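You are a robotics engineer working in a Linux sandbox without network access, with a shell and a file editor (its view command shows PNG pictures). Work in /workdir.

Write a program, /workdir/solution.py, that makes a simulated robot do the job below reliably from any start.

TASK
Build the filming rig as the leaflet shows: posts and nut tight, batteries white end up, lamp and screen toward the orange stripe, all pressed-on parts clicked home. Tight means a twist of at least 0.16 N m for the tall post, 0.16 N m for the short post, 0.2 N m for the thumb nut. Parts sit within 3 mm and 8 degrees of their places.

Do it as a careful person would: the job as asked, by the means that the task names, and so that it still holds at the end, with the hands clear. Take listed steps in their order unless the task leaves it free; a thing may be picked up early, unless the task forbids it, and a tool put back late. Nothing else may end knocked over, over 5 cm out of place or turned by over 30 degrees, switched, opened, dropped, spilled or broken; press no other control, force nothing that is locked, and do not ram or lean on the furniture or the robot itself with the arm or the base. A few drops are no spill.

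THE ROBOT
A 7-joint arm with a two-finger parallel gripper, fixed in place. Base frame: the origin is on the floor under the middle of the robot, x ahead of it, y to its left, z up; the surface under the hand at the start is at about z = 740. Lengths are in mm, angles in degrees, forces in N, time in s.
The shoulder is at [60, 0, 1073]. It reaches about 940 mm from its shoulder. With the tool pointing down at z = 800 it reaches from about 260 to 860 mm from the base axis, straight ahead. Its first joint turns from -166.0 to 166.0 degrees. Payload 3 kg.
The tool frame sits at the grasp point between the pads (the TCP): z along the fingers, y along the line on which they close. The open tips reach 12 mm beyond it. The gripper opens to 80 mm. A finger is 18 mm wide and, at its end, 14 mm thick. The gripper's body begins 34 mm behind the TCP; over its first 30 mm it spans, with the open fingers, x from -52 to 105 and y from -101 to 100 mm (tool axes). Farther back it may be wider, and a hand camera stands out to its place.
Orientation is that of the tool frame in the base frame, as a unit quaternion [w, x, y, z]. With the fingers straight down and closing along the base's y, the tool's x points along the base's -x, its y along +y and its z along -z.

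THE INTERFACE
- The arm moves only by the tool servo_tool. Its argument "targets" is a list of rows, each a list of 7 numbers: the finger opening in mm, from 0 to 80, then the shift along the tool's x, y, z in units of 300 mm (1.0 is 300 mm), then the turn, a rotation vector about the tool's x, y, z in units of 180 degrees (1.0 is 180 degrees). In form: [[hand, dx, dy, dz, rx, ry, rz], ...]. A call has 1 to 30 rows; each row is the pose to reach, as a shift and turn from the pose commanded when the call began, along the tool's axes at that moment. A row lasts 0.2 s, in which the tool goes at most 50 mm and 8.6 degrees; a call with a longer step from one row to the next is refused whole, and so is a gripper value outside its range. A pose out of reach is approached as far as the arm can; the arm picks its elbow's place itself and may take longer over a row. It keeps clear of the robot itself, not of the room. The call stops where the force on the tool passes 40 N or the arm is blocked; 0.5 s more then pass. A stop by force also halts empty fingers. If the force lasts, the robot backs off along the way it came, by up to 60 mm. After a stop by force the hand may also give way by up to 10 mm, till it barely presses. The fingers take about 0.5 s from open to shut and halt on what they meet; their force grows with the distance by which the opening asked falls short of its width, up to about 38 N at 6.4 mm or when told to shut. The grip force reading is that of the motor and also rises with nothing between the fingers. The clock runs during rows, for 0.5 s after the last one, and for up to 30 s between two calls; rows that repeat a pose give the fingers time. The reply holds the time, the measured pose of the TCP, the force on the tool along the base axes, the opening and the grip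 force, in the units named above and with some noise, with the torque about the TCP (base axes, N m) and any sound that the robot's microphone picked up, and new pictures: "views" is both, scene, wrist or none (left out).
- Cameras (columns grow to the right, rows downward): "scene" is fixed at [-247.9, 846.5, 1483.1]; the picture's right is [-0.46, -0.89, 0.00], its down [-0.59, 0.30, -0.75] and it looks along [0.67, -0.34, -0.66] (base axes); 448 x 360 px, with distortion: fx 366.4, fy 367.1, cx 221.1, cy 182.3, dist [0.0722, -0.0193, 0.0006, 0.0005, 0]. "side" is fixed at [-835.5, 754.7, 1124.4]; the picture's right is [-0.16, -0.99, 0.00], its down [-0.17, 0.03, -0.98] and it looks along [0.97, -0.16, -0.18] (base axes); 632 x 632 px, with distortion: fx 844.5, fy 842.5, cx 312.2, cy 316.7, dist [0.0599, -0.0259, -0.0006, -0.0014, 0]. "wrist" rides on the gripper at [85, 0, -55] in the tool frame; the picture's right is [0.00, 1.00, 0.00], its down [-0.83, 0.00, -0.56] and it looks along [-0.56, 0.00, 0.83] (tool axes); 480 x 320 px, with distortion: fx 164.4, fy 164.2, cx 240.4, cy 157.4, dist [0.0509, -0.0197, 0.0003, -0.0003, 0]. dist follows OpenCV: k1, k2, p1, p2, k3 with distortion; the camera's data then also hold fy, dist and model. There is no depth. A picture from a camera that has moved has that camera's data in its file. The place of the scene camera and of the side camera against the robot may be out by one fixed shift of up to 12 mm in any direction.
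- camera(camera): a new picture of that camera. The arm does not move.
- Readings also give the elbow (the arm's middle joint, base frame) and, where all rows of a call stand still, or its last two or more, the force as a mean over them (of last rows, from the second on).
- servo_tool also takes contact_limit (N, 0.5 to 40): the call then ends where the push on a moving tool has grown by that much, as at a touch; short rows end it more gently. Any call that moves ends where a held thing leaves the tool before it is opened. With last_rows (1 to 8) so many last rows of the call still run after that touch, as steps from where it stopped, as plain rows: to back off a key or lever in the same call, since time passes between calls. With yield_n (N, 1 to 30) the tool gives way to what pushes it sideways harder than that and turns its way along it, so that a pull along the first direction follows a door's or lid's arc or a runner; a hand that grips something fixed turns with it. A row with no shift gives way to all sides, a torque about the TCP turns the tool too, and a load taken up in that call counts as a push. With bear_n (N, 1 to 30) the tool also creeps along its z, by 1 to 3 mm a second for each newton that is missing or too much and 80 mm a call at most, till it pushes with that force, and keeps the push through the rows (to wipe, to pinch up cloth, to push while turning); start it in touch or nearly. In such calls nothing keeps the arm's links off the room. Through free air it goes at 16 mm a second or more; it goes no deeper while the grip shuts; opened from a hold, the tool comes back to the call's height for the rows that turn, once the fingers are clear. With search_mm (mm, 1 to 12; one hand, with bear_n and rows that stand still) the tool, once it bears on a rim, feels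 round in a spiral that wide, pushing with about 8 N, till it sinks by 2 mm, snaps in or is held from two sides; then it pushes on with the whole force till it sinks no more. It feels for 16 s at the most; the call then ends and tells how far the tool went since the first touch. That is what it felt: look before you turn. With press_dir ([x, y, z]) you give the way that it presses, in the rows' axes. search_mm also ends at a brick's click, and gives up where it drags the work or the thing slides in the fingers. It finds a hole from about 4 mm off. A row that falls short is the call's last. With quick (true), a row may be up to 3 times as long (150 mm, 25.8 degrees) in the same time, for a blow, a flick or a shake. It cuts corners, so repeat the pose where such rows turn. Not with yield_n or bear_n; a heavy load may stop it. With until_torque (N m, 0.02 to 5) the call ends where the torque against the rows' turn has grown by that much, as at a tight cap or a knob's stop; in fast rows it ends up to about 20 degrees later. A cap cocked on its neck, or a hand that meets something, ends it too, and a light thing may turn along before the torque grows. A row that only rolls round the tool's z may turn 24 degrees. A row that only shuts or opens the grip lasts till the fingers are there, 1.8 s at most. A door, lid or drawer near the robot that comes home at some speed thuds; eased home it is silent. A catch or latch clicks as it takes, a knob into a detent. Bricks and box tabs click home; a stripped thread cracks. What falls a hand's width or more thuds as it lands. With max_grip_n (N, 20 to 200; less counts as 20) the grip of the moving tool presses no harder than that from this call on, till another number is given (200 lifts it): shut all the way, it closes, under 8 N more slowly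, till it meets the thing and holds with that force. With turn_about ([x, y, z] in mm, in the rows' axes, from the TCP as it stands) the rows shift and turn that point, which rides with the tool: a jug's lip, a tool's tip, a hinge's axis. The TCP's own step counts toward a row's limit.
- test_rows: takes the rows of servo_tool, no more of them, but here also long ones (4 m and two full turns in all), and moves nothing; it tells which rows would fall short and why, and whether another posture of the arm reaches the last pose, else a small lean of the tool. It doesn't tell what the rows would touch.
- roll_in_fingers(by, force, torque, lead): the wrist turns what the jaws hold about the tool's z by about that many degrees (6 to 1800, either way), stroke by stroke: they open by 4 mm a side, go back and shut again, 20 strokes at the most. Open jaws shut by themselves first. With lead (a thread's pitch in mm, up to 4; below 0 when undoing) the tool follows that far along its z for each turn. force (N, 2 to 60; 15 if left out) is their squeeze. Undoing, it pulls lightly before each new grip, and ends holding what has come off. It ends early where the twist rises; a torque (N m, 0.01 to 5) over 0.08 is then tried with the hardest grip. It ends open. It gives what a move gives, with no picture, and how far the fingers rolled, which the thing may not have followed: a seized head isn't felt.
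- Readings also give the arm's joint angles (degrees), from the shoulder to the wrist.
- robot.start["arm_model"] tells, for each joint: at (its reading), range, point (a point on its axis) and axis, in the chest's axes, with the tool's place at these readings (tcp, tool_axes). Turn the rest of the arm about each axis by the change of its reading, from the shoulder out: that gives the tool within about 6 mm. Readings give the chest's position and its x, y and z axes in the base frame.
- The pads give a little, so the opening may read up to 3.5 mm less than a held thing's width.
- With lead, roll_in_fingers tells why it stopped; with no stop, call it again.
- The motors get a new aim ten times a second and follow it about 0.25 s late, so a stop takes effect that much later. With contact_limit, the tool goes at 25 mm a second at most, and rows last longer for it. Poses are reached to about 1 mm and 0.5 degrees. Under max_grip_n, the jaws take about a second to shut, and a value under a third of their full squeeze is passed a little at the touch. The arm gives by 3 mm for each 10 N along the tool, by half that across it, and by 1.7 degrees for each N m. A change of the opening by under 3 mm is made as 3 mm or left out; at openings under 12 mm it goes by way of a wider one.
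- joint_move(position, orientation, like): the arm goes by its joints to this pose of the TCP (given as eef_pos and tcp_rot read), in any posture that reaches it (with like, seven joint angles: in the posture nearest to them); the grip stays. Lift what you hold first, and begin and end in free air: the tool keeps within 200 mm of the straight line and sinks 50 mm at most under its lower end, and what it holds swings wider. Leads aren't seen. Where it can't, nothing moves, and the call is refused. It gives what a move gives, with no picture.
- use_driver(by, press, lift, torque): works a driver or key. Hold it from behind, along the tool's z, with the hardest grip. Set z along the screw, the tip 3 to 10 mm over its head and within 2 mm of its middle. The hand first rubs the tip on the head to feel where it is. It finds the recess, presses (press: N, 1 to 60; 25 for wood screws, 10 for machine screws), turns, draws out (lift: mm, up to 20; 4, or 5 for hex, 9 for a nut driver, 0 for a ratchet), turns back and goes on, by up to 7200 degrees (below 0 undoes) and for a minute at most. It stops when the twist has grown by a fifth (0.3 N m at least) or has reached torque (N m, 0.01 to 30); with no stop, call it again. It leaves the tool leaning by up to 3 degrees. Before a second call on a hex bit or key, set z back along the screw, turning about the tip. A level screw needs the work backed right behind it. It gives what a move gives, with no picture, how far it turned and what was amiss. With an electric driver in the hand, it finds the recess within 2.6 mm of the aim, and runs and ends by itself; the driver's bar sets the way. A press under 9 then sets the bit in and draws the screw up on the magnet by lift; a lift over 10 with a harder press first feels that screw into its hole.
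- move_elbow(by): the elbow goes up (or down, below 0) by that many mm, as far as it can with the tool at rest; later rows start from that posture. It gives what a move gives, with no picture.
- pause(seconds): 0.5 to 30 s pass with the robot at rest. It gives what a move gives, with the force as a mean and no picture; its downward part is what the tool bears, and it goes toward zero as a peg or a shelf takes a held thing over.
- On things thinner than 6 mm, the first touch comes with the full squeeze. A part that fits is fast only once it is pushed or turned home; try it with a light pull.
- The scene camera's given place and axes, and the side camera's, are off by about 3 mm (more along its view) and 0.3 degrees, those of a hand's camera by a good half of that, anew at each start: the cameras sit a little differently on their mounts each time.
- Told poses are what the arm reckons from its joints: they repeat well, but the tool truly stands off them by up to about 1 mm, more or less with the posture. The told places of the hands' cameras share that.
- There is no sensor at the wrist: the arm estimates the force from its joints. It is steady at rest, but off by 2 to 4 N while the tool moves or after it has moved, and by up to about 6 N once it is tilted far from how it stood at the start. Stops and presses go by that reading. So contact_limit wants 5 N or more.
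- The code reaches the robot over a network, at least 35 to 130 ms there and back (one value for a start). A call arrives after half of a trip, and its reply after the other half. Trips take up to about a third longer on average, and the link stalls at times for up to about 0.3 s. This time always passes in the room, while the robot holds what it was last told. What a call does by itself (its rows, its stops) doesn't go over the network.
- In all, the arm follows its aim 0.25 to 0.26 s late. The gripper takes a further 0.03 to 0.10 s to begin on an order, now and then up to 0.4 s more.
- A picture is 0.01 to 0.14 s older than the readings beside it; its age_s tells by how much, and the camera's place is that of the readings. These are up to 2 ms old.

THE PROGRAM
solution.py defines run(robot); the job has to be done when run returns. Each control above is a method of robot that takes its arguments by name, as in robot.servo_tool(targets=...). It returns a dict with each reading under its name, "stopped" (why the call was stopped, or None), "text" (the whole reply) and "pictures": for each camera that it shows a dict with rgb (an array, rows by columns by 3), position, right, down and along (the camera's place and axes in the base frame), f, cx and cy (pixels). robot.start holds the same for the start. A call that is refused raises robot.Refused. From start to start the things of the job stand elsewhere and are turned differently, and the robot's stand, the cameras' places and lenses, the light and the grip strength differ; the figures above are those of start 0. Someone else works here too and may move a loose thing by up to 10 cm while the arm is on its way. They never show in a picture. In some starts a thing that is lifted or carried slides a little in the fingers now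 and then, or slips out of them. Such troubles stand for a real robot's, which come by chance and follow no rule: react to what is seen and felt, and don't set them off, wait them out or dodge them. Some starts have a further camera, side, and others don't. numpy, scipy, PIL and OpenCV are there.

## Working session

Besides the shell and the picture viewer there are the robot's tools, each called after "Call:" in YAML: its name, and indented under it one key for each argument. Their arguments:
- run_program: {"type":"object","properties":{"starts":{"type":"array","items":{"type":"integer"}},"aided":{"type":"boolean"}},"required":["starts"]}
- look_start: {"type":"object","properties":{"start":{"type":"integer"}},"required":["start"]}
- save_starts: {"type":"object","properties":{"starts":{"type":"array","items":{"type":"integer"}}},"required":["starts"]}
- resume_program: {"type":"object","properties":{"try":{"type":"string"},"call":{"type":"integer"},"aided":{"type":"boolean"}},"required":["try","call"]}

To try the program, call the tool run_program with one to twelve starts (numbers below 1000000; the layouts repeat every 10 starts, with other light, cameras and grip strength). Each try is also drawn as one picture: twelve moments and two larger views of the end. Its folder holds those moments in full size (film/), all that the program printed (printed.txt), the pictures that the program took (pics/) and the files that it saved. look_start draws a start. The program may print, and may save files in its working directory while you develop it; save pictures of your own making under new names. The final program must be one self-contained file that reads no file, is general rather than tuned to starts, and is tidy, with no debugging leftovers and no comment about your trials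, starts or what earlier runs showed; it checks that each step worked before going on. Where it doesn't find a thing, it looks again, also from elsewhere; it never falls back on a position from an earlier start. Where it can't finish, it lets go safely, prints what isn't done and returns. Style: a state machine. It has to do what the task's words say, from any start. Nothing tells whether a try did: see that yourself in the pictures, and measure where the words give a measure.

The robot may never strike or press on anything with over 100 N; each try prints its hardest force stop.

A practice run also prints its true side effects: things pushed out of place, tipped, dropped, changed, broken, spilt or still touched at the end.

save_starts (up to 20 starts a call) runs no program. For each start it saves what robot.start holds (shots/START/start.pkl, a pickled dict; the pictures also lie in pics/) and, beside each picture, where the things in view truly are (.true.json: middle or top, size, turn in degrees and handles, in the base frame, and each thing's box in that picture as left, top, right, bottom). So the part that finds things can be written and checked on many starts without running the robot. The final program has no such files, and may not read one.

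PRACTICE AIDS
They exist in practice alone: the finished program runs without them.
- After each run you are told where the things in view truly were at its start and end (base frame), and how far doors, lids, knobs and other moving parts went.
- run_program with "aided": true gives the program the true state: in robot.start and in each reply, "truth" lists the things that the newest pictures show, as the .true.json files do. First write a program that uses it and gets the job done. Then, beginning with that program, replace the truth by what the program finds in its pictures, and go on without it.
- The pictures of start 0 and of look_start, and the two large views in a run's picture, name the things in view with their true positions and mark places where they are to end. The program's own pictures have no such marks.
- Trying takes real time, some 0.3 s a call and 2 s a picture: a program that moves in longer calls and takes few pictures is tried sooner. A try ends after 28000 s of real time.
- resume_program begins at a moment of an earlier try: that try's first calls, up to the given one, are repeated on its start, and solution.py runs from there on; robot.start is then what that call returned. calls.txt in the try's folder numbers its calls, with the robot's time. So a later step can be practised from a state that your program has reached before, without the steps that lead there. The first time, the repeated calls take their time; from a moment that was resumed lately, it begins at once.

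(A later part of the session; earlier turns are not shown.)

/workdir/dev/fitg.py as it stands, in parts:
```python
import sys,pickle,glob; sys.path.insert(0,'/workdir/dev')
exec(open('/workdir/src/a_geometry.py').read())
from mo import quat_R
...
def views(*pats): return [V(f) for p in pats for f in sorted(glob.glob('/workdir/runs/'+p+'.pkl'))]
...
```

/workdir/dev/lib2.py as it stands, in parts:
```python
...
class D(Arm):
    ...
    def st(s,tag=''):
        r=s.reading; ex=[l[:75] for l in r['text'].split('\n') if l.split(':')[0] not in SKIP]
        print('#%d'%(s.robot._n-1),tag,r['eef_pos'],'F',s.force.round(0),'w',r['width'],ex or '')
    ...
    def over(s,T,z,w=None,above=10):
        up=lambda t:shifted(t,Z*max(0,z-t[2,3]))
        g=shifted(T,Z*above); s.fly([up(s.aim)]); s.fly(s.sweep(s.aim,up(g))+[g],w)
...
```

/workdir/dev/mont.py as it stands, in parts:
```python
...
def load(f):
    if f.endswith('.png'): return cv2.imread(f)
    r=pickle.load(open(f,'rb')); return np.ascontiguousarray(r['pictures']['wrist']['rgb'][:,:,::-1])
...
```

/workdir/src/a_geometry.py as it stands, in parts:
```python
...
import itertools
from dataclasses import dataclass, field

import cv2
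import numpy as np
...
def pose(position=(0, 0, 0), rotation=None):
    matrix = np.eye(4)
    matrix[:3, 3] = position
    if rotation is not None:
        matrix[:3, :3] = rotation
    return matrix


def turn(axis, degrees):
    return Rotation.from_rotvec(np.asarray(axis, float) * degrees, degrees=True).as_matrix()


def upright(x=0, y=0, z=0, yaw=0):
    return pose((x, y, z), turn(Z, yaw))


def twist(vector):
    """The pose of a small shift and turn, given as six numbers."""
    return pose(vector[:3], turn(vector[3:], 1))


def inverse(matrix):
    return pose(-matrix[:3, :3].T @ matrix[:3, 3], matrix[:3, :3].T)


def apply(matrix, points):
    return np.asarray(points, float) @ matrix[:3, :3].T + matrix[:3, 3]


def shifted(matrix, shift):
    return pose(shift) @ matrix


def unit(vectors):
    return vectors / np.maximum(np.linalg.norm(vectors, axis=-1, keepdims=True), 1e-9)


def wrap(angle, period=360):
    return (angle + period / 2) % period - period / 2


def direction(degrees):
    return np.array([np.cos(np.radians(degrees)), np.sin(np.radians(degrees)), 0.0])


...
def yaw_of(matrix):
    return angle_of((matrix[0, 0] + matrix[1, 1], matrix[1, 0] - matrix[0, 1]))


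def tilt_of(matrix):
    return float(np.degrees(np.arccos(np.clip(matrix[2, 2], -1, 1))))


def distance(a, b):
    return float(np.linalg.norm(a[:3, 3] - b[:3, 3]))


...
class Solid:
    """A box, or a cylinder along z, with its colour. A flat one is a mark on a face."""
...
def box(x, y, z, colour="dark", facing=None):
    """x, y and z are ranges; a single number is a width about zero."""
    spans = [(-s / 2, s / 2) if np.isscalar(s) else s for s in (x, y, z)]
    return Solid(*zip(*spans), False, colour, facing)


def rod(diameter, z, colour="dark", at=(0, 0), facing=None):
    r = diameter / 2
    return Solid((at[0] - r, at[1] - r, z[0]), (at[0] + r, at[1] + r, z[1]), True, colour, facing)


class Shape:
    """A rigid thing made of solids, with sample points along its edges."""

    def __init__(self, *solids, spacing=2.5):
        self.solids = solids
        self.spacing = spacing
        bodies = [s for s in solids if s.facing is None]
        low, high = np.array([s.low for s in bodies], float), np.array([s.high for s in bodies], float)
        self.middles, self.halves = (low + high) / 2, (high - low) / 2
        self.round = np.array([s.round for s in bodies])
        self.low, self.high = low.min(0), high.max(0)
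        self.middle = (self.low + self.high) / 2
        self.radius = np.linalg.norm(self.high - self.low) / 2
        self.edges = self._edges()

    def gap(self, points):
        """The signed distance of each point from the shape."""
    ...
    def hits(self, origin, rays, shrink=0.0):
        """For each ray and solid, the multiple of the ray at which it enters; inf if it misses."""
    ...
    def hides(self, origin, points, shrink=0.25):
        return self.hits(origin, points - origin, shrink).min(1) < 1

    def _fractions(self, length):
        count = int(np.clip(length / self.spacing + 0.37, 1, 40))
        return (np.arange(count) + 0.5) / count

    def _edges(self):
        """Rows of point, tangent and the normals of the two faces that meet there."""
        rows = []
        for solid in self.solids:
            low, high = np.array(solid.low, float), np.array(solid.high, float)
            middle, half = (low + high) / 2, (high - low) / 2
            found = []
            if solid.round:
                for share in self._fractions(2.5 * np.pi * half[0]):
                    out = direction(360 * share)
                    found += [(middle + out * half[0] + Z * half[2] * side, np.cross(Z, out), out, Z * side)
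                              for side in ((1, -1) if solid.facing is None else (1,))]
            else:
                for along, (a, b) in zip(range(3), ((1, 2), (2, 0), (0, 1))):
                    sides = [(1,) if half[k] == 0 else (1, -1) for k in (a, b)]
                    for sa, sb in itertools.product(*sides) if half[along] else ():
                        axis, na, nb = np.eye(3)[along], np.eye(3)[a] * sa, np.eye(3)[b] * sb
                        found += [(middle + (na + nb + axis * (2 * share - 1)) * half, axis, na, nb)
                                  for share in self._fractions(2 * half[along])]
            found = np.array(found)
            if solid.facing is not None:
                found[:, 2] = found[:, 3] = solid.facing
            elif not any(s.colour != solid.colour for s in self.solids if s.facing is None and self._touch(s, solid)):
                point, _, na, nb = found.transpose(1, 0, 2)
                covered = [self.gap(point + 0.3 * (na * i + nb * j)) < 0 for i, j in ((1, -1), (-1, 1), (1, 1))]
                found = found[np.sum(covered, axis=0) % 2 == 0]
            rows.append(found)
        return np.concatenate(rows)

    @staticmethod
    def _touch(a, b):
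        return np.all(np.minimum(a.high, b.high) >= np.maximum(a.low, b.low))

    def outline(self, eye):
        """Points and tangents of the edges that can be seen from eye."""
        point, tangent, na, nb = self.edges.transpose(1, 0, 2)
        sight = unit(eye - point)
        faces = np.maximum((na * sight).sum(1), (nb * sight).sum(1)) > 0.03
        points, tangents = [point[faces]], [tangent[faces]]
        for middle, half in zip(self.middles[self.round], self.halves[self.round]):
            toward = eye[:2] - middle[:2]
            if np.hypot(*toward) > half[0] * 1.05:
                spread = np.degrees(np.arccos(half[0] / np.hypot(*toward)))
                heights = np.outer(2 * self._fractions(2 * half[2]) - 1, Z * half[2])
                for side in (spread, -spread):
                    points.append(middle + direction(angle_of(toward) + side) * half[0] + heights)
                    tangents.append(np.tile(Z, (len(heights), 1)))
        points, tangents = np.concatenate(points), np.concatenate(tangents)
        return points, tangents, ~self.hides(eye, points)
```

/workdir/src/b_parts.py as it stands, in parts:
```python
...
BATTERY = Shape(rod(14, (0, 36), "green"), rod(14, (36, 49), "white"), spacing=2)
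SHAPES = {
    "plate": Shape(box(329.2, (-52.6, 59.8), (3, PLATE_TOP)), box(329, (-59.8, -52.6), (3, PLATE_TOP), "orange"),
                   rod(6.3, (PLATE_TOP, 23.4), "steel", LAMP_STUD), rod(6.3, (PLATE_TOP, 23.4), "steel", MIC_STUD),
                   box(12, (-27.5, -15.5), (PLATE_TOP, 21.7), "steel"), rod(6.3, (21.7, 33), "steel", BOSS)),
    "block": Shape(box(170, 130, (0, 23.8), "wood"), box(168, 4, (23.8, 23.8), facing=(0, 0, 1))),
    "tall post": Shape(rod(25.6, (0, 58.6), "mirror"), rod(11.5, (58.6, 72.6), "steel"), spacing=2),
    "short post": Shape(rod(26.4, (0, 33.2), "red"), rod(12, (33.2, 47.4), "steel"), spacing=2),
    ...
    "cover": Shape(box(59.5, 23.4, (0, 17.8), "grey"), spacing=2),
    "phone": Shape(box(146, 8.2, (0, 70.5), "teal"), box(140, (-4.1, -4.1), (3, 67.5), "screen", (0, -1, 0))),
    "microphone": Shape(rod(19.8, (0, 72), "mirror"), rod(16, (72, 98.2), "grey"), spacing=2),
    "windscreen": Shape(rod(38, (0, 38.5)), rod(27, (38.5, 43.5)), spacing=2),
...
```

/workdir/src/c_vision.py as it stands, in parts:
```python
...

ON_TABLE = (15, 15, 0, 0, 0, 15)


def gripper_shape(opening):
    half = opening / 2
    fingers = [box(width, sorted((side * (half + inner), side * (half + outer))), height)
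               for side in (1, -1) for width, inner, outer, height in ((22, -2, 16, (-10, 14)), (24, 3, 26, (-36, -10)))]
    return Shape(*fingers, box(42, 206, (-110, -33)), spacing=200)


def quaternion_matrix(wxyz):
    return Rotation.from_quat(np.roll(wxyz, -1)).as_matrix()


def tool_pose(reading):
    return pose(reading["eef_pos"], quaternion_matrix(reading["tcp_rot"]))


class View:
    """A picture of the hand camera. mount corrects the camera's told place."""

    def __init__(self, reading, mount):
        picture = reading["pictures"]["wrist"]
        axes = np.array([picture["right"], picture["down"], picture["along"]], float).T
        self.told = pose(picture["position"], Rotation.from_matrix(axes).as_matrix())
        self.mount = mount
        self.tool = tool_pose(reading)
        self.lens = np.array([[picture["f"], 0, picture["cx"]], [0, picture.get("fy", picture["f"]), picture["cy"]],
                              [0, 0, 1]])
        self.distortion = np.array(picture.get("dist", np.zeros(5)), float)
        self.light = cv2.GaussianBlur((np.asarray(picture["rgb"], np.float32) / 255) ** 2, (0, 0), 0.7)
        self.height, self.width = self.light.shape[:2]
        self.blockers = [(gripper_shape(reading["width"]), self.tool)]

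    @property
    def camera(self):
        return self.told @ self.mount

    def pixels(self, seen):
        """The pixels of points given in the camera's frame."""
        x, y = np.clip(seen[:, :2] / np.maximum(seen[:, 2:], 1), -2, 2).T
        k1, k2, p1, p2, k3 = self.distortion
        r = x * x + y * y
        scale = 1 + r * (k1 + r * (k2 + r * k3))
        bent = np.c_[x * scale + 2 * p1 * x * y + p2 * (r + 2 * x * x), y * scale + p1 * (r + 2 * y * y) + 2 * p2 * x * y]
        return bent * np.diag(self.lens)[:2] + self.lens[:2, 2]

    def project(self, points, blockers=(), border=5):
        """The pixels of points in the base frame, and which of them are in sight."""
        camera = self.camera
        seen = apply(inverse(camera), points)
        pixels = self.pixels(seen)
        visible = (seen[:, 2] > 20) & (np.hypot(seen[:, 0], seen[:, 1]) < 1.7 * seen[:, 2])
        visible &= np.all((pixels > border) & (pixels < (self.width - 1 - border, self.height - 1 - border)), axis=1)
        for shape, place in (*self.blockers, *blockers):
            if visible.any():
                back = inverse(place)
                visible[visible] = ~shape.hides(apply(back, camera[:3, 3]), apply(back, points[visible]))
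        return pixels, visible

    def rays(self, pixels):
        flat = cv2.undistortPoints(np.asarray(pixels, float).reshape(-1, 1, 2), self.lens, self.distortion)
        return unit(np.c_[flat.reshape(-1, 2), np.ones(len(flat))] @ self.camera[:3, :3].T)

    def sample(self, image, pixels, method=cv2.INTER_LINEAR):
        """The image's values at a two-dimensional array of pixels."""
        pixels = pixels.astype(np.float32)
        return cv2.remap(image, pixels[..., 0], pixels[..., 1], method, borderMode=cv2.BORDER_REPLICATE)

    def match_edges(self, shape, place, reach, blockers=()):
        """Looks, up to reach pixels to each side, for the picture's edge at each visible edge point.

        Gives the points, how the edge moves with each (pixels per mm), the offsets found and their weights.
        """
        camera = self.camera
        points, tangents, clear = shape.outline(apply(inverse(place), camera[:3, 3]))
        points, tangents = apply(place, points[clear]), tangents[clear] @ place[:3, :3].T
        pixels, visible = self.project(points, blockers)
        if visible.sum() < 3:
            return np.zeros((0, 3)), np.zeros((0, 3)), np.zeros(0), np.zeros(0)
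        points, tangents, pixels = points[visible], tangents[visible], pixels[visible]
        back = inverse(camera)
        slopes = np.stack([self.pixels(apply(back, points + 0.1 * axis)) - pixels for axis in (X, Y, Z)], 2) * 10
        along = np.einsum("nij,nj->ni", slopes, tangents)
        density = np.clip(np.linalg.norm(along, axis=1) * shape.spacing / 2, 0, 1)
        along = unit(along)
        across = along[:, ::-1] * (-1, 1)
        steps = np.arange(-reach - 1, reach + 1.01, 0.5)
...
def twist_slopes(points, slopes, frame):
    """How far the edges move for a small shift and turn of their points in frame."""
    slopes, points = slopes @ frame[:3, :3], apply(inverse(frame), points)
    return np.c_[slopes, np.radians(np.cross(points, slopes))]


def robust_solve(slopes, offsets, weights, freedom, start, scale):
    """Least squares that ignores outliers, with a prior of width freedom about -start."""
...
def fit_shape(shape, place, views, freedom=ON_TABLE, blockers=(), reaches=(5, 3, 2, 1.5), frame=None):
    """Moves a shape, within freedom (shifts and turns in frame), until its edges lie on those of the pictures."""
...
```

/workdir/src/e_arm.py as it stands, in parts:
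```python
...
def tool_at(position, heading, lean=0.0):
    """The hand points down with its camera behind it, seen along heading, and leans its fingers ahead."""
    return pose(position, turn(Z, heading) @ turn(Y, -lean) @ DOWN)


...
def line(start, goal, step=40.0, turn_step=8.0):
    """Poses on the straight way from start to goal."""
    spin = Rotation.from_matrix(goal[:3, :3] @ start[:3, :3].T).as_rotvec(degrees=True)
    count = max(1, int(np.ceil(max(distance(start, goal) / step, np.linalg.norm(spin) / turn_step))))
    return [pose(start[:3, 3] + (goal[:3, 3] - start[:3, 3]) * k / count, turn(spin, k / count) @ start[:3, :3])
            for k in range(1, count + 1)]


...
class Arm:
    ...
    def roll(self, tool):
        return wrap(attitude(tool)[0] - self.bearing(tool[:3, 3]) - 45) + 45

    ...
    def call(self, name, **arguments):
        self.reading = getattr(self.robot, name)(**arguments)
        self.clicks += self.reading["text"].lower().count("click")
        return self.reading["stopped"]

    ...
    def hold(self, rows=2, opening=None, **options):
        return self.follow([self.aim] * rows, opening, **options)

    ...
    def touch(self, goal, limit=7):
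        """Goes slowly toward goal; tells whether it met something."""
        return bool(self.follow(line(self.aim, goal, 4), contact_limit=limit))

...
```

View /workdir/pics/m.png

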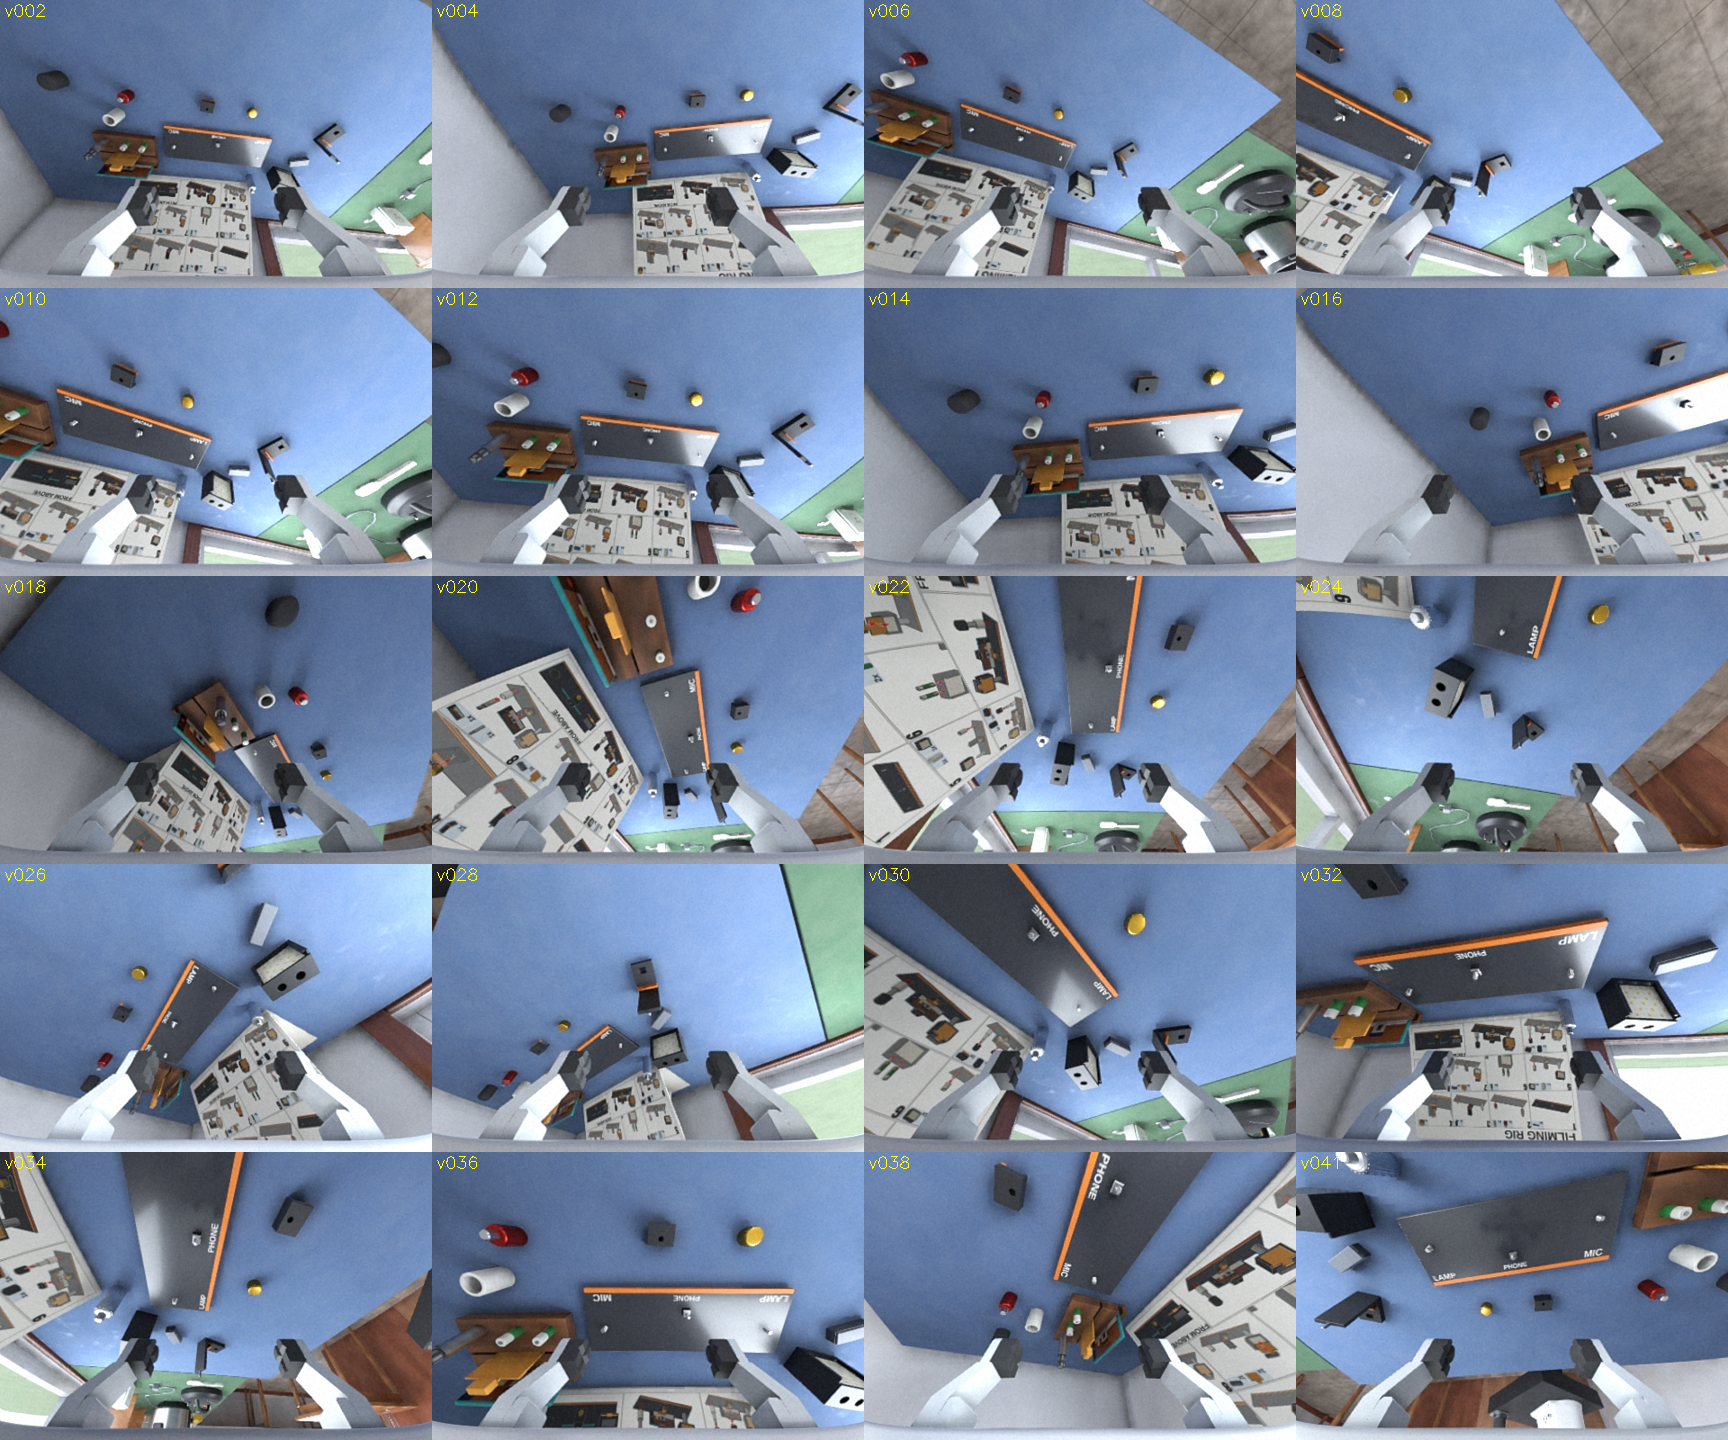

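```bash
cd /workdir; python3 - <<'E'
import re
s=open('src/c_vision.py').read()
s=s.replace('''return np.zeros((0, 3)), np.zeros((0, 3)), np.zeros(0), np.zeros(0)''','''return np.zeros((0, 3)), np.zeros((0, 3)), np.zeros(0), np.zeros((0, 2))''')
s+='''

def calibrate(views, things, blockers=()):
    """Finds the camera's true mount and the table's height along with the places of things that stand on it.

    things is a list of (shape, place). The views get the mount; it is returned with the new places.
    """
    freedom = np.r_[3, 3, 3, 0.25, 0.25, 0.25, 10, np.tile((10, 10, 10), len(things))]
    total, told = np.zeros(len(freedom)), views[0].mount
    for reach in (5, 4, 3, 2, 1.5, 1.5, None):
        mount = told @ twist(total[:6])
        places = [shifted(upright(*place[:3, 3], yaw) @ pose(rotation=place[:3, :3]), (x, y, total[6]))
                  for (_, place), (x, y, yaw) in zip(things, total[7:].reshape(-1, 3))]
        for view in views:
            view.mount = mount
        if reach is None:
            return mount, places
        rows, standing = [], [(shape, place) for (shape, _), place in zip(things, places)]
        for view, (k, (shape, place)) in itertools.product(views, enumerate(standing)):
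            others = [*blockers, *standing[:k], *standing[k + 1:]]
            points, slopes, offsets, weights = view.match_edges(shape, place, reach, others)
            own, row = twist_slopes(points, slopes, pose(place[:3, 3])), np.zeros((len(points), len(freedom)))
            row[:, :6], row[:, 6] = -twist_slopes(points, slopes, view.camera), own[:, 2]
            row[:, 7 + 3 * k:10 + 3 * k] = own[:, (0, 1, 5)]
            rows.append((row, offsets, weights[:, 0]))
        total += robust_solve(*(np.concatenate(column) for column in zip(*rows)), freedom, total, 0.3 * reach)[0]
'''
open('src/c_vision.py','w').write(s)
E
cat > dev/data.py <<'E'
import sys,glob,pickle,time,os
for _f in sorted(glob.glob('/workdir/src/[a-z]_*.py')): exec(compile(open(_f).read(),_f,'exec'))
NAMES={'rig plate':'plate','phone cradle':'cradle','smartphone':'phone','lamp filter':'filter','thumb nut':'nut','video lamp':'lamp','battery cover':'cover','top clamp':'clamp','microphone holder':'holder','parts block':'block'}
def readings(d): return [pickle.load(open(f,'rb')) for f in sorted(glob.glob(d+'/v*.pkl'))]
def truths(rs):
    T={}
    for r in rs:
        for t in r['truth']: T[NAMES.get(t['name'],t['name'])]=upright(*t['centre'][:2],740.5,t['yaw'])
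    T['block']=T['filter']; T.pop('battery',0)
    for n,p in IN_BLOCK.items(): T[n]=T['block']@p
    return T
def show(P): return '%s yaw %.1f tilt %.1f'%(P[:3,3].round(1),yaw_of(P),tilt_of(P))
def draw(view,things,s=2):
    im=cv2.resize((np.sqrt(view.light)*255).astype(np.uint8)[:,:,::-1],None,fx=s,fy=s,interpolation=cv2.INTER_CUBIC)
    for sh,P in things:
        p,t,c=sh.outline(apply(inverse(P),view.camera[:3,3])); q,v=view.project(apply(P,p[c]))
        for u in q[v]: im[int((u[1]+.5)*s),int((u[0]+.5)*s)]=(0,255,0)
    return im
E
cat > dev/cal.py <<'E'
exec(open('/workdir/dev/data.py').read())
out={}
for s in range(20,30):
    rs=readings('runs/023_start%d'%s); T=truths(rs); res=[]
    for names,sel in ((['plate'],slice(14,20)),(['plate','lamp','cradle','cover','clamp','holder','nut','short post','block'],slice(0,20))):
        vs=[View(r,np.eye(4)) for r in rs[sel]]; t=time.time()
        M,P=calibrate(vs,[(SHAPES[n],T[n]) for n in names])
        res.append(np.r_[M[:3,3],Rotation.from_matrix(M[:3,:3]).as_rotvec(degrees=True),P[0][2,3]].round(2))
        print(s,res[-1].tolist(),'err',np.mean([p[:2,3]-T[n][:2,3] for n,p in zip(names,P)],0).round(1),'%.1fs'%(time.time()-t))
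    out[s]=(M,{**{n:shifted(T[n],Z*(P[0][2,3]-740.5)) for n in T},**dict(zip(names,P))})
pickle.dump(out,open('dev/cal.pkl','wb'))
E
python3 dev/cal.py
```

```text
20 [-1.56, 1.01, -3.98, -0.05, 0.05, 0.1, 739.71] err [ 1.3 -0.1] 0.2s
20 [-1.34, 1.39, -3.82, -0.04, 0.13, -0.03, 740.72] err [1.  0.1] 3.1s
21 [0.12, 1.47, -2.92, -0.03, 0.0, -0.07, 740.99] err [0.9 0.8] 0.1s
21 [-0.27, 1.28, -2.09, 0.01, 0.08, 0.01, 740.91] err [1.3 1.4] 2.8s
22 [0.78, -0.53, 0.82, 0.1, -0.13, -0.19, 739.99] err [0.3 0.7] 0.1s
22 [1.03, -0.5, 1.0, 0.04, -0.08, -0.31, 740.99] err [-0.2  1.1] 2.9s
23 [1.64, -0.51, -0.91, -0.1, 0.07, 0.04, 739.49] err [-0.9 -0.4] 0.1s
23 [2.0, -0.51, -0.95, -0.16, 0.11, -0.09, 740.42] err [-0.9 -0.1] 2.9s
24 [1.05, -0.09, -4.15, -0.26, -0.05, 0.06, 738.77] err [ 0.1 -0.7] 0.1s
24 [1.37, 0.51, -4.01, -0.23, 0.0, -0.06, 740.15] err [ 0.2 -0.6] 2.8s
25 [1.36, 0.75, 0.72, -0.15, 0.01, 0.13, 739.68] err [-0.6 -1.8] 0.1s
25 [0.9, 0.95, 0.86, -0.18, 0.19, 0.08, 740.62] err [-0.  -1.2] 2.8s
26 [0.14, 0.19, -1.03, -0.03, 0.03, 0.29, 739.4] err [0.5 0. ] 0.1s
26 [0.66, 0.74, -1.22, -0.03, 0.08, 0.01, 740.82] err [-0.   0.5] 2.6s
27 [-0.65, 0.57, 0.3, 0.02, 0.03, -0.06, 739.69] err [0.4 0.8] 0.1s
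27 [-0.34, 0.8, 0.35, -0.0, 0.03, -0.15, 740.45] err [0.7 0.5] 2.6s
28 [1.03, 0.67, 3.27, 0.02, -0.01, -0.18, 739.79] err [-0.4  0.6] 0.1s
28 [1.15, 0.77, 3.72, 0.05, -0.03, -0.17, 739.94] err [0.2 0.8] 4.1s
29 [-1.03, -0.12, 2.93, -0.24, -0.1, -0.06, 739.53] err [-0.2  0.2] 0.1s
29 [-0.72, -0.19, 3.27, -0.28, -0.1, -0.16, 740.09] err [-0.2  0.2] 4.1s
```

```bash
cd /workdir; cat > dev/col.py <<'E'
exec(open('/workdir/dev/data.py').read())
import collections
cal=pickle.load(open('dev/cal.pkl','rb')); S=collections.defaultdict(list)
g=np.stack(np.meshgrid(np.arange(1,480,2),np.arange(1,300,2)),-1).reshape(-1,2)
for s in range(20,30):
    M,T=cal[s]
    for r in readings('runs/023_start%d'%s)[3:]:
        v=View(r,M); hsv=cv2.cvtColor(np.sqrt(v.light),cv2.COLOR_RGB2HSV)[g[:,1],g[:,0]]
        rays=v.rays(g); eye=v.camera[:3,3]; best=np.full(len(g),np.inf); lab=np.zeros(len(g),int); names=['none']
        for n,sh,P in [(n,SHAPES[n],T[n]) for n in SHAPES if n in T]+[('hand',*v.blockers[0])]:
            h=sh.hits(apply(inverse(P),eye),rays@P[:3,:3]); bodies=[q for q in sh.solids if q.facing is None]
            for k,b in enumerate(bodies):
                m=h[:,k]<best; best[m]=h[m,k]; lab[m]=len(names); names.append(n.replace('left ','').replace('right ','')+':'+b.colour)
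        L=lab.reshape(150,240).astype(np.float32); core=(cv2.erode(L,np.ones((3,3)))==cv2.dilate(L,np.ones((3,3)))).ravel()
        p=eye+rays*((740.5-eye[2])/rays[:,2])[:,None]; q=apply(inverse(T['plate']),p)
        tb=core&(lab==0)&(rays[:,2]<0)&(abs(q[:,0])<400)&(q[:,1]<60)&(q[:,1]>-300)
        if tb.sum()<100: continue
        m=np.median(hsv[tb],0); S['table med'].append(m[None]); S['table'].append(hsv[tb][::20]/(1,1,m[2]))
        for k,n in enumerate(names[1:],1):
            S[n].append(hsv[core&(lab==k)]/(1,1,m[2]))
for n,x in S.items():
    x=np.concatenate(x)
    if len(x)<20 or 'hand' in n: continue
    x[:,0]=wrap(x[:,0]-120)+120
    print('%-18s%6d'%(n,len(x)),' | '.join(' '.join(('%d' if c==0 else '%.2f')%u for u in np.percentile(x[:,c],(3,20,50,80,97))) for c in range(3)))
E
python3 dev/col.py
```

```text
table med            170 216 217 217 219 221 | 0.34 0.37 0.38 0.40 0.41 | 0.49 0.53 0.60 0.69 0.77
table              81491 215 216 217 219 222 | 0.33 0.36 0.38 0.40 0.42 | 0.68 0.89 1.00 1.11 1.30
plate:dark        339744 49 214 220 228 264 | 0.03 0.08 0.12 0.15 0.18 | 0.36 0.41 0.47 0.67 1.53
plate:orange        8298 20 22 24 25 26 | 0.41 0.61 0.71 0.75 0.78 | 0.70 1.04 1.36 1.52 1.71
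plate:steel          202 -40 206 216 230 273 | 0.01 0.04 0.07 0.11 0.20 | 0.20 0.34 0.64 1.04 1.39
block:wood         58535 13 18 21 22 24 | 0.30 0.41 0.47 0.52 0.57 | 0.27 0.41 0.51 0.60 0.72
tall post:mirror    8951 210 217 218 222 243 | 0.04 0.25 0.38 0.43 0.46 | 0.54 0.67 0.79 0.93 1.51
tall post:steel      824 -19 210 218 231 272 | 0.01 0.04 0.10 0.19 0.29 | 0.58 0.68 0.89 1.34 1.76
short post:red      4674 -19 -8 -3 1 3 | 0.55 0.68 0.75 0.79 0.83 | 0.28 0.36 0.44 0.71 1.17
short post:steel     883 -50 -19 204 237 287 | 0.01 0.03 0.08 0.29 0.56 | 0.49 0.64 0.96 1.17 1.54
nut:gold            5003 39 42 44 49 59 | 0.31 0.54 0.66 0.72 0.75 | 0.30 0.53 0.97 1.38 1.65
cradle:dark        10759 -28 213 220 231 276 | 0.03 0.08 0.14 0.23 0.35 | 0.17 0.26 0.41 0.57 0.94
cradle:orange         42 21 22 23 23 24 | 0.62 0.68 0.73 0.76 0.81 | 0.46 0.67 0.72 0.79 1.15
lamp:dark          46728 -16 70 215 223 241 | 0.01 0.04 0.09 0.24 0.35 | 0.14 0.21 0.67 1.03 1.57
holder:white       12489 8 54 151 202 262 | 0.00 0.02 0.03 0.05 0.10 | 0.26 0.65 1.08 1.30 1.49
battery:green        698 119 125 128 131 133 | 0.49 0.54 0.56 0.59 0.61 | 0.38 0.48 0.56 0.64 0.73
battery:white       1358 16 58 132 189 245 | 0.01 0.02 0.03 0.04 0.08 | 0.85 1.03 1.16 1.29 1.42
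filter:amber        9456 29 31 32 33 34 | 0.63 0.68 0.71 0.73 0.75 | 0.57 0.72 0.85 1.01 1.41
cover:grey         11849 211 215 218 224 253 | 0.06 0.09 0.13 0.16 0.27 | 0.34 0.74 0.97 1.11 1.27
phone:teal         16523 0 16 20 164 186 | 0.10 0.27 0.57 0.73 0.79 | 0.18 0.36 0.44 0.54 0.77
microphone:mirror   1900 -41 7 216 232 277 | 0.04 0.08 0.16 0.26 0.37 | 0.33 0.41 0.50 0.59 0.73
microphone:grey      619 -25 217 223 234 288 | 0.04 0.07 0.09 0.12 0.15 | 0.30 0.39 0.48 0.62 0.75
windscreen:dark     5621 200 216 223 235 272 | 0.04 0.07 0.10 0.13 0.19 | 0.18 0.27 0.34 0.37 0.42
clamp:dark         14264 -36 213 220 231 281 | 0.02 0.05 0.09 0.12 0.24 | 0.20 0.34 0.41 0.50 0.87
```

```bash
cd /workdir; python3 - <<'E'
s=open('src/a_geometry.py').read()
s=s.replace('''    """A rigid thing made of solids, with sample points along its edges."""''','''    """A rigid thing made of solids, with sample points along its edges and on its faces."""''')
s=s.replace('''        self.edges = self._edges()
''','''
    @cached_property
    def edges(self):
        """Rows of point, tangent and the normals of the two faces that meet there; and each row's colour."""
        return self._by_colour(self._edges_of)

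    @cached_property
    def faces(self):
        """Points on the faces, and their colours."""
        return self._by_colour(self._faces_of)

    @cached_property
    def cloud(self):
        return np.concatenate([self.edges[0][::2, 0], self.faces[0]])
''')
a=s.index('    def _edges(self):'); b=s.index('    @staticmethod\n    def _touch')
s=s[:a]+'''    def _by_colour(self, sample):
        samples = [sample(solid) for solid in self.solids]
        return np.concatenate(samples), np.repeat([s.colour for s in self.solids], [len(s) for s in samples])

    def _edges_of(self, solid):
        middle, half = np.add(solid.low, solid.high) / 2, np.subtract(solid.high, solid.low) / 2
        found = []
        if solid.round:
            for share in self._fractions(2.5 * np.pi * half[0]):
                out = direction(360 * share)
                found += [(middle + out * half[0] + Z * half[2] * side, np.cross(Z, out), out, Z * side)
                          for side in ((1, -1) if solid.facing is None else (1,))]
        else:
            for along, (a, b) in zip(range(3), ((1, 2), (2, 0), (0, 1))):
                sides = [(1,) if half[k] == 0 else (1, -1) for k in (a, b)]
                for sa, sb in itertools.product(*sides) if half[along] else ():
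                    axis, na, nb = np.eye(3)[along], np.eye(3)[a] * sa, np.eye(3)[b] * sb
                    found += [(middle + (na + nb + axis * (2 * share - 1)) * half, axis, na, nb)
                              for share in self._fractions(2 * half[along])]
        found = np.array(found)
        if solid.facing is not None:
            found[:, 2] = found[:, 3] = solid.facing
        elif not any(s.colour != solid.colour for s in self.solids if s.facing is None and self._touch(s, solid)):
            point, _, na, nb = found.transpose(1, 0, 2)
            covered = [self.gap(point + 0.3 * (na * i + nb * j)) < 0 for i, j in ((1, -1), (-1, 1), (1, 1))]
            found = found[np.sum(covered, axis=0) % 2 == 0]
        return found

    def _faces_of(self, solid):
        middle, half = np.add(solid.low, solid.high) / 2, np.subtract(solid.high, solid.low) / 2
        areas = 4 * np.roll(half, 1) * np.roll(half, 2)
        random = np.random.default_rng(0)
        count = int(4 * np.sqrt(areas.sum()))
        spots = random.uniform(-0.8, 0.8, (count, 3))
        sides = random.choice(3, count, p=areas / areas.sum())
        spots[np.arange(count), sides] = random.choice((-1, 1), count)
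        if solid.round:
            spots[:, :2] = unit(spots[:, :2]) * np.abs(spots[:, :2]).max(1, keepdims=True)
        points = middle + spots * half
        for other in self.solids:
            if other is not solid and solid.facing is None:
                points = points[Shape(Solid(other.low, other.high, other.round)).gap(points) > 0.1]
        return points

'''+s[b:]
s=s.replace("self.edges.transpose(1, 0, 2)","self.edges[0].transpose(1, 0, 2)")
s=s.replace("from dataclasses import dataclass, field\n","from dataclasses import dataclass\nfrom functools import cached_property\n")
open('src/a_geometry.py','w').write(s)

s=open('src/b_parts.py').read()
s=s.replace('''rod(25.6, (0, 58.6), "mirror"), rod(11.5''','''rod(25.6, (0, 58.6), "mirror"), rod(25.6, (58.6, 58.6), "steel", facing=(0, 0, 1)),
                       rod(11.5''')
s=s.replace('''rod(16, (72, 98.2), "grey")''','''rod(16, (72, 98.2))''')
s=s.replace('''box(168, 4, (23.8, 23.8), facing''','''box(168, 4, (23.8, 23.8), "mirror", facing''')
s=s.replace('''box(140, (-4.1, -4.1), (3, 67.5), "screen"''','''box(140, (-4.1, -4.1), (3, 67.5), "mirror"''')
s=s.replace('"mirror"','"any"')
s=s.replace('''SHAPES = {
''','''SHAPES = {
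    "leaflet": Shape(box(423, (0, 3), (0, 305), "paper"), spacing=8),
''')
s+='''LEANING = pose((0, 0, 4), turn(X, -30))  # how the leaflet stands
'''
open('src/b_parts.py','w').write(s)

s=open('src/c_vision.py').read()
s=s.replace('''ON_TABLE = (15, 15, 0, 0, 0, 15)
''','''ON_TABLE = (15, 15, 0, 0, 0, 15)
TABLE_HEIGHT = 740.0

# For each colour: its hue, its saturation, its brightness against the table's, and how far any grey passes for it.
COLOURS = {"dark": (None, None, (-1, 0.62), 0.45), "grey": (None, (0.05, 1), (0.68, 1.35), 0.3),
           "white": (None, (-1, 0.08), (0.7, 9), 0.3), "steel": (None, None, (0.6, 9), 0.3),
           "paper": (None, (-1, 0.1), (0.55, 9), 0.6), "red": ((-30, 9), (0.42, 2), None, 0),
           "orange": ((12, 30), (0.45, 2), (0.55, 9), 0), "wood": ((5, 31), (0.25, 0.64), (-1, 0.85), 0),
           "amber": ((27, 38), (0.5, 2), None, 0), "gold": ((37, 68), (0.28, 2), None, 0),
           "green": ((100, 148), (0.3, 2), None, 0), "teal": ((150, 198), (0.3, 2), None, 0)}


def within(values, span, softness):
    """How far each value lies in the span, from 0 to 1."""
    if span is None:
        return 1.0
    return np.clip(np.minimum(values - span[0], span[1] - values) / softness + 0.5, 0, 1)
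''')
s=s.replace('''    """A picture of the hand camera. mount corrects the camera's told place."""

    def __init__(self, reading, mount):
        picture = reading["pictures"]["wrist"]''','''    """A picture with its camera. mount corrects the camera's told place; tint is the table's hue and saturation."""

    def __init__(self, reading, mount, tint=None, camera="wrist"):
        picture = reading["pictures"][camera]''')
s=s.replace('''        self.blockers = [(gripper_shape(reading["width"]), self.tool)]
''','''        self.blockers = [(gripper_shape(reading["width"]), self.tool)]
        self.tint = tint or self._main_tint()

    def _main_tint(self):
        hue, saturation, _ = cv2.split(cv2.cvtColor(np.sqrt(self.light), cv2.COLOR_RGB2HSV))
        counts, steps = np.histogram(hue, 36, (0, 360), weights=saturation * (saturation > 0.25))
        chosen = (np.abs(wrap(hue - steps[counts.argmax()] - 5)) < 15) & (saturation > 0.25)
        return float(np.median(hue[chosen])), float(np.median(saturation[chosen]))

    @cached_property
    def colours(self):
        """For the table and for each colour, how well each pixel fits it."""
        hue, saturation, value = cv2.split(cv2.cvtColor(np.sqrt(self.light), cv2.COLOR_RGB2HSV))
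        tinted = within(wrap(hue - self.tint[0]), (-20, 20), 10)
        table = tinted * within(saturation / self.tint[1], (0.7, 9), 0.25)
        value /= np.median(value[table > 0.5]) if (table > 0.5).sum() > 500 else 0.6
        table *= within(value, (0.45, 9), 0.15)
        grey = np.maximum(within(saturation, (-1, 0.24), 0.1), tinted) * (1 - table)
        fits = {"table": table}
        for name, (hues, saturations, values, leniency) in COLOURS.items():
            fit = within(saturation, saturations, 0.06) * within(value, values, 0.2)
            fits[name] = fit * within(wrap(hue - 120) + 120, hues, 6) if hues else grey * np.maximum(fit, leniency)
        return fits

    @cached_property
    def open_pixels(self):
        """1 where the gripper does not hide the room."""
        columns, rows = np.meshgrid(np.arange(1.5, self.width, 4), np.arange(1.5, self.height, 4))
        (shape, place), = self.blockers
        rays = self.rays(np.c_[columns.ravel(), rows.ravel()]) @ place[:3, :3]
        free = np.isinf(shape.hits(apply(inverse(place), self.camera[:3, 3]), rays).min(1))
        return cv2.resize(free.reshape(rows.shape).astype(np.float32), (self.width, self.height))
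''')
s=s.replace('''    def project(self, points, blockers=(), border=5):
        """The pixels of points in the base frame, and which of them are in sight."""''','''    def project(self, points, blockers=(), border=5):
        """The pixels of points in the base frame, and which of them are in sight."""''')
s=s.replace('''        for shape, place in (*self.blockers, *blockers):
''','''        visible[visible] = self.at(self.open_pixels, pixels[visible]) > 0.8
        for shape, place in blockers:
''')
s=s.replace('''    def sample(self, image''','''    @staticmethod
    def at(image, pixels):
        return image[(pixels[:, 1] + 0.5).astype(int), (pixels[:, 0] + 0.5).astype(int)]

    def sample(self, image''')
s=s.replace('''

def calibrate(''','''

def colour_match(shape, place, views, blockers=()):
    """How well the pictures show the shape's colours on its faces, from 0 to 1."""
    points, colours = shape.faces
    found = {}
    for view in views:
        pixels, visible = view.project(apply(place, points), blockers)
        visible[visible] = ~shape.hides(apply(inverse(place), view.camera[:3, 3]), points[visible], 0.05)
        for colour in set(colours[visible]) - {"any"}:
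            found.setdefault(colour, []).extend(view.at(view.colours[colour], pixels[visible & (colours == colour)]))
    weights = np.sqrt([len(fits) for fits in found.values()])
    return float(np.average([np.mean(fits) for fits in found.values()], weights=weights)) if found else 0.0


def calibrate(''')
open('src/c_vision.py','w').write(s)
E
cat > src/d_search.py <<'E'


# ---------------------------------------------------------------- finding things


class Volume:
    """The colours that several pictures show, on average, at the cells of a grid above the table."""
    CELL, LAYER, LAYERS = 4.0, 6.0, 18

    def __init__(self, views, low, high, table):
        self.origin = np.array([low[0], low[1], table + 2])
        self.steps = np.array([self.CELL, self.CELL, self.LAYER])
        self.size = (*((np.subtract(high, low)[:2]) // self.CELL + 1).astype(int), self.LAYERS)
        cells = self.origin + np.indices(self.size).reshape(3, -1).T * self.steps
        names = list(views[0].colours)
        sums, weights = np.zeros((len(cells), len(names)), np.float32), np.full(len(cells), 0.1, np.float32)
        for view in views:
            pixels, visible = view.project(cells, border=1)
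            weight = np.minimum(250 / np.linalg.norm(cells[visible] - view.camera[:3, 3], axis=1), 1) ** 2
            sums[visible] += view.at(np.dstack(list(view.colours.values())), pixels[visible]) * weight[:, None]
            weights[visible] += weight
        means = (sums / weights[:, None]).T.reshape(-1, *self.size).transpose(0, 3, 1, 2)
        self.colours = dict(zip(names, np.ascontiguousarray(means)))

    def _sum(self, colour, points, margin):
        """For each cell, the mean of a colour at these offsets from it."""
        padded = np.pad(self.colours[colour], ((0, 0), (margin, margin), (margin, margin)))
        totals = np.zeros((len(points), *self.size[:2]), np.float32)
        for total, offsets in zip(totals, points):
            for x, y, layer in np.rint((offsets - 2 * Z) / self.steps).astype(int) + (margin, margin, 0):
                total += padded[max(layer, 0), x:x + self.size[0], y:y + self.size[1]]
        return totals / points.shape[1]

    def likely_places(self, shape, rest, yaws, count, allowed):
        """The places on the table where the shape's colours best fill its edges and end at them."""
        rows, colours = shape.edges
        point, outward = rows[:, 0], rows[:, 2] + rows[:, 3]
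        inner, outer = apply(rest, point - np.minimum(2.5, shape.halves.min(0)) * outward), apply(rest, point + 6 * outward)
        usable = outer[:, 2] < self.LAYER * (self.LAYERS - 1)
        margin = int(np.abs(outer[:, :2]).max() * 1.5 / self.CELL) + 2
        scores, shares = 0, 0
        for colour in sorted(set(colours[usable]) - {"any"}):
            chosen = np.flatnonzero(usable & (colours == colour))
            share = np.sqrt(len(chosen))
            chosen = np.random.default_rng(0).permutation(chosen)[:70]
            filled, beyond = (self._sum(colour, np.array([side[chosen] @ turn(Z, yaw).T for yaw in yaws]), margin)
                              for side in (inner, outer))
            scores, shares = scores + share * (filled - 0.8 * beyond), shares + share
        cells = self.origin + np.indices((*self.size[:2], 1)).reshape(3, -1).T * self.steps
        scores = scores / shares * allowed(cells).reshape(self.size[:2])
        places = []
        for _ in range(count):
            k, x, y = np.unravel_index(scores.argmax(), scores.shape)
            places.append((upright(*(self.origin + (x, y, 0) * self.steps - 2 * Z), yaws[k]) @ rest, scores[k, x, y]))
            alike = np.abs(wrap(np.array(yaws) - yaws[k])) < 50
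            scores[alike, max(x - 6, 0):x + 7, max(y - 6, 0):y + 7] = -1
        return places
E
cat > dev/det.py <<'E'
exec(open('/workdir/dev/data.py').read())
cal=pickle.load(open('dev/cal.pkl','rb'))
Y360=list(range(0,360,10))
YAWS={'plate':list(range(0,360,4)),'leaflet':list(range(0,360,6)),'block':Y360,'lamp':Y360,'cradle':Y360,'clamp':list(range(0,360,15)),'cover':list(range(0,180,15))}
for s in map(int,sys.argv[1:]):
    M,T=cal[s]; st=pickle.load(open('runs/023_start%d/start.pkl'%s,'rb')); tint=View(st,np.eye(4),None,'scene').tint
    vs=[View(r,M,tint) for r in readings('runs/023_start%d'%s)[:14]]; t=time.time()
    c=T['plate'][:3,3]; V=Volume(vs,c-520,c+520,740.5); print(s,'tint',np.round(tint,2),'vol %.1fs'%(time.time()-t))
    for n in ['plate','leaflet','block','lamp','cradle','cover','clamp','holder','windscreen','nut','short post','tall post']:
        t=time.time(); out=[]
        for P,sc in V.likely_places(SHAPES[n],LEANING if n=='leaflet' else np.eye(4),YAWS.get(n,[0]),4,lambda c:np.hypot(c[:,0]-60,c[:,1])<1000):
            near=sorted(vs,key=lambda v:distance(v.camera,P))[:6]
            f=fit_shape(SHAPES[n],P,near,frame=pose(P[:3,3])); cm=colour_match(SHAPES[n],f.place,near)
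            ok=n in T and distance(f.place,T[n])<4 and (n not in YAWS or abs(wrap(yaw_of(f.place)-yaw_of(T[n]),180 if n=='cover' else 360))<5)
            out.append('%s%.2f/%.2f/%.2f'%('*' if ok else ' ',sc,f.support,cm)+(show(f.place) if n=='leaflet' and len(out)<2 else ''))
        print(' %-11s'%n,' '.join(out),'%.1fs'%(time.time()-t))
E
python3 dev/det.py 22 24
```

```text
22 tint [218.99   0.39] vol 6.9s
 plate       *0.46/0.75/0.82  0.27/0.37/0.62  0.24/0.30/0.51  0.24/0.34/0.50 2.0s
 leaflet      0.50/0.81/0.86[624.  663.3 744.5] yaw -41.5 tilt 30.0  0.33/0.26/0.89[783.2 685.7 744.5] yaw 5.3 tilt 30.0  0.32/0.54/0.86  0.32/0.25/0.89 0.6s
 block        0.37/0.67/0.49  0.31/0.31/0.41 *0.31/0.67/0.48  0.27/0.44/0.41 0.3s
 lamp        *0.32/0.83/0.81  0.30/0.66/0.56  0.27/0.20/0.51  0.26/0.24/0.63 0.7s
 cradle      *0.38/0.83/0.60  0.30/0.34/0.61  0.24/0.17/0.43  0.23/0.22/0.42 0.8s
 cover        0.54/0.00/0.97  0.52/0.10/0.99 *0.51/0.81/0.62  0.50/0.00/0.95 0.2s
 clamp        0.36/0.22/0.76  0.36/0.23/0.66  0.34/0.25/0.64  0.34/0.28/0.67 0.5s
 holder      *0.35/0.90/0.43  0.29/0.46/0.30  0.24/0.28/0.60  0.22/0.13/0.44 0.2s
 windscreen  *0.61/0.51/0.87  0.33/0.19/0.54  0.32/0.24/0.74  0.31/0.31/0.66 0.2s
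 nut         *0.64/0.78/0.56  0.09/0.31/0.07  0.08/0.28/0.06  0.04/0.28/0.06 0.1s
 short post  *0.47/0.76/0.44  0.30/0.27/0.30  0.28/0.22/0.33  0.25/0.12/0.39 0.2s
 tall post   *0.39/0.72/0.93  0.36/0.22/0.74  0.34/0.13/0.52  0.32/0.30/0.97 0.2s
24 tint [216.07   0.37] vol 6.7s
 plate       *0.50/0.70/0.85  0.30/0.35/0.65  0.26/0.43/0.71  0.26/0.33/0.62 1.5s
 leaflet      0.57/0.78/0.83[600.  712.5 744.5] yaw -48.2 tilt 30.0  0.37/0.51/0.84[626.6 683.3 744.5] yaw -47.9 tilt 30.0  0.35/0.12/0.88  0.33/0.46/0.50 0.4s
 block        0.37/0.62/0.51 *0.36/0.62/0.50  0.31/0.16/0.44  0.30/0.36/0.41 0.4s
 lamp         0.37/0.03/0.46  0.36/0.04/0.45  0.34/0.03/0.45  0.33/0.02/0.45 0.5s
 cradle      *0.38/0.72/0.60  0.26/0.13/0.50  0.26/0.31/0.53  0.24/0.36/0.30 0.7s
 cover       *0.54/0.81/0.69  0.32/0.00/0.00  0.32/0.00/0.64  0.32/0.00/0.00 0.1s
 clamp        0.37/0.21/0.72  0.36/0.32/0.70  0.35/0.27/0.69  0.35/0.22/0.62 0.4s
 holder      *0.37/0.92/0.52  0.27/0.03/0.70  0.25/0.00/0.71  0.25/0.01/0.76 0.1s
 windscreen  *0.61/0.49/0.86  0.31/0.47/0.49  0.31/0.14/0.56  0.30/0.25/0.46 0.2s
 nut         *0.68/0.75/0.60  0.10/0.27/0.04  0.07/0.24/0.05  0.04/0.22/0.02 0.1s
 short post  *0.51/0.75/0.50  0.31/0.22/0.33  0.30/0.20/0.37  0.26/0.00/0.00 0.2s
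 tall post   *0.48/0.63/0.99  0.42/0.00/0.00  0.37/0.22/0.73  0.36/0.25/0.79 0.2s
```

```bash
cd /workdir; cat > solution.py <<'E'
exec(open('/workdir/dev/lib2.py').read())
def run(robot):
    a=D(robot); axis=np.array([636.5,150.8]); a.hold(1,36); a.fly([shifted(a.aim,Z*45)]); a.fly([shifted(a.aim,Z*80)])
    a.over(tool_at([*axis,786],180),900,36,30); print('touch',a.touch(tool_at([*axis,786],180)))
    for k in range(11):
        a.fly(line(a.aim,tool_at([*axis,785],205)),34)
        j=a.reading['joint angles'][6]; t0=a.reading['time']
        a.call('roll_in_fingers',by=50,force=15,torque=.27,lead=1.0); a.aim=a.tool; a.opening=a.width
        a.st('j7 %.0f -> %.0f  %.1fs'%(j,a.reading['joint angles'][6],a.reading['time']-t0))
        t=[t for t in robot.camera(camera='scene')['truth']+robot.camera(camera='wrist')['truth'] if t['name'] in ('thumb nut','phone cradle')]
        print('   ',{(q['yaw'],q['foot_top_z'][0]) for q in t})
E
```

```text
(no output)
```

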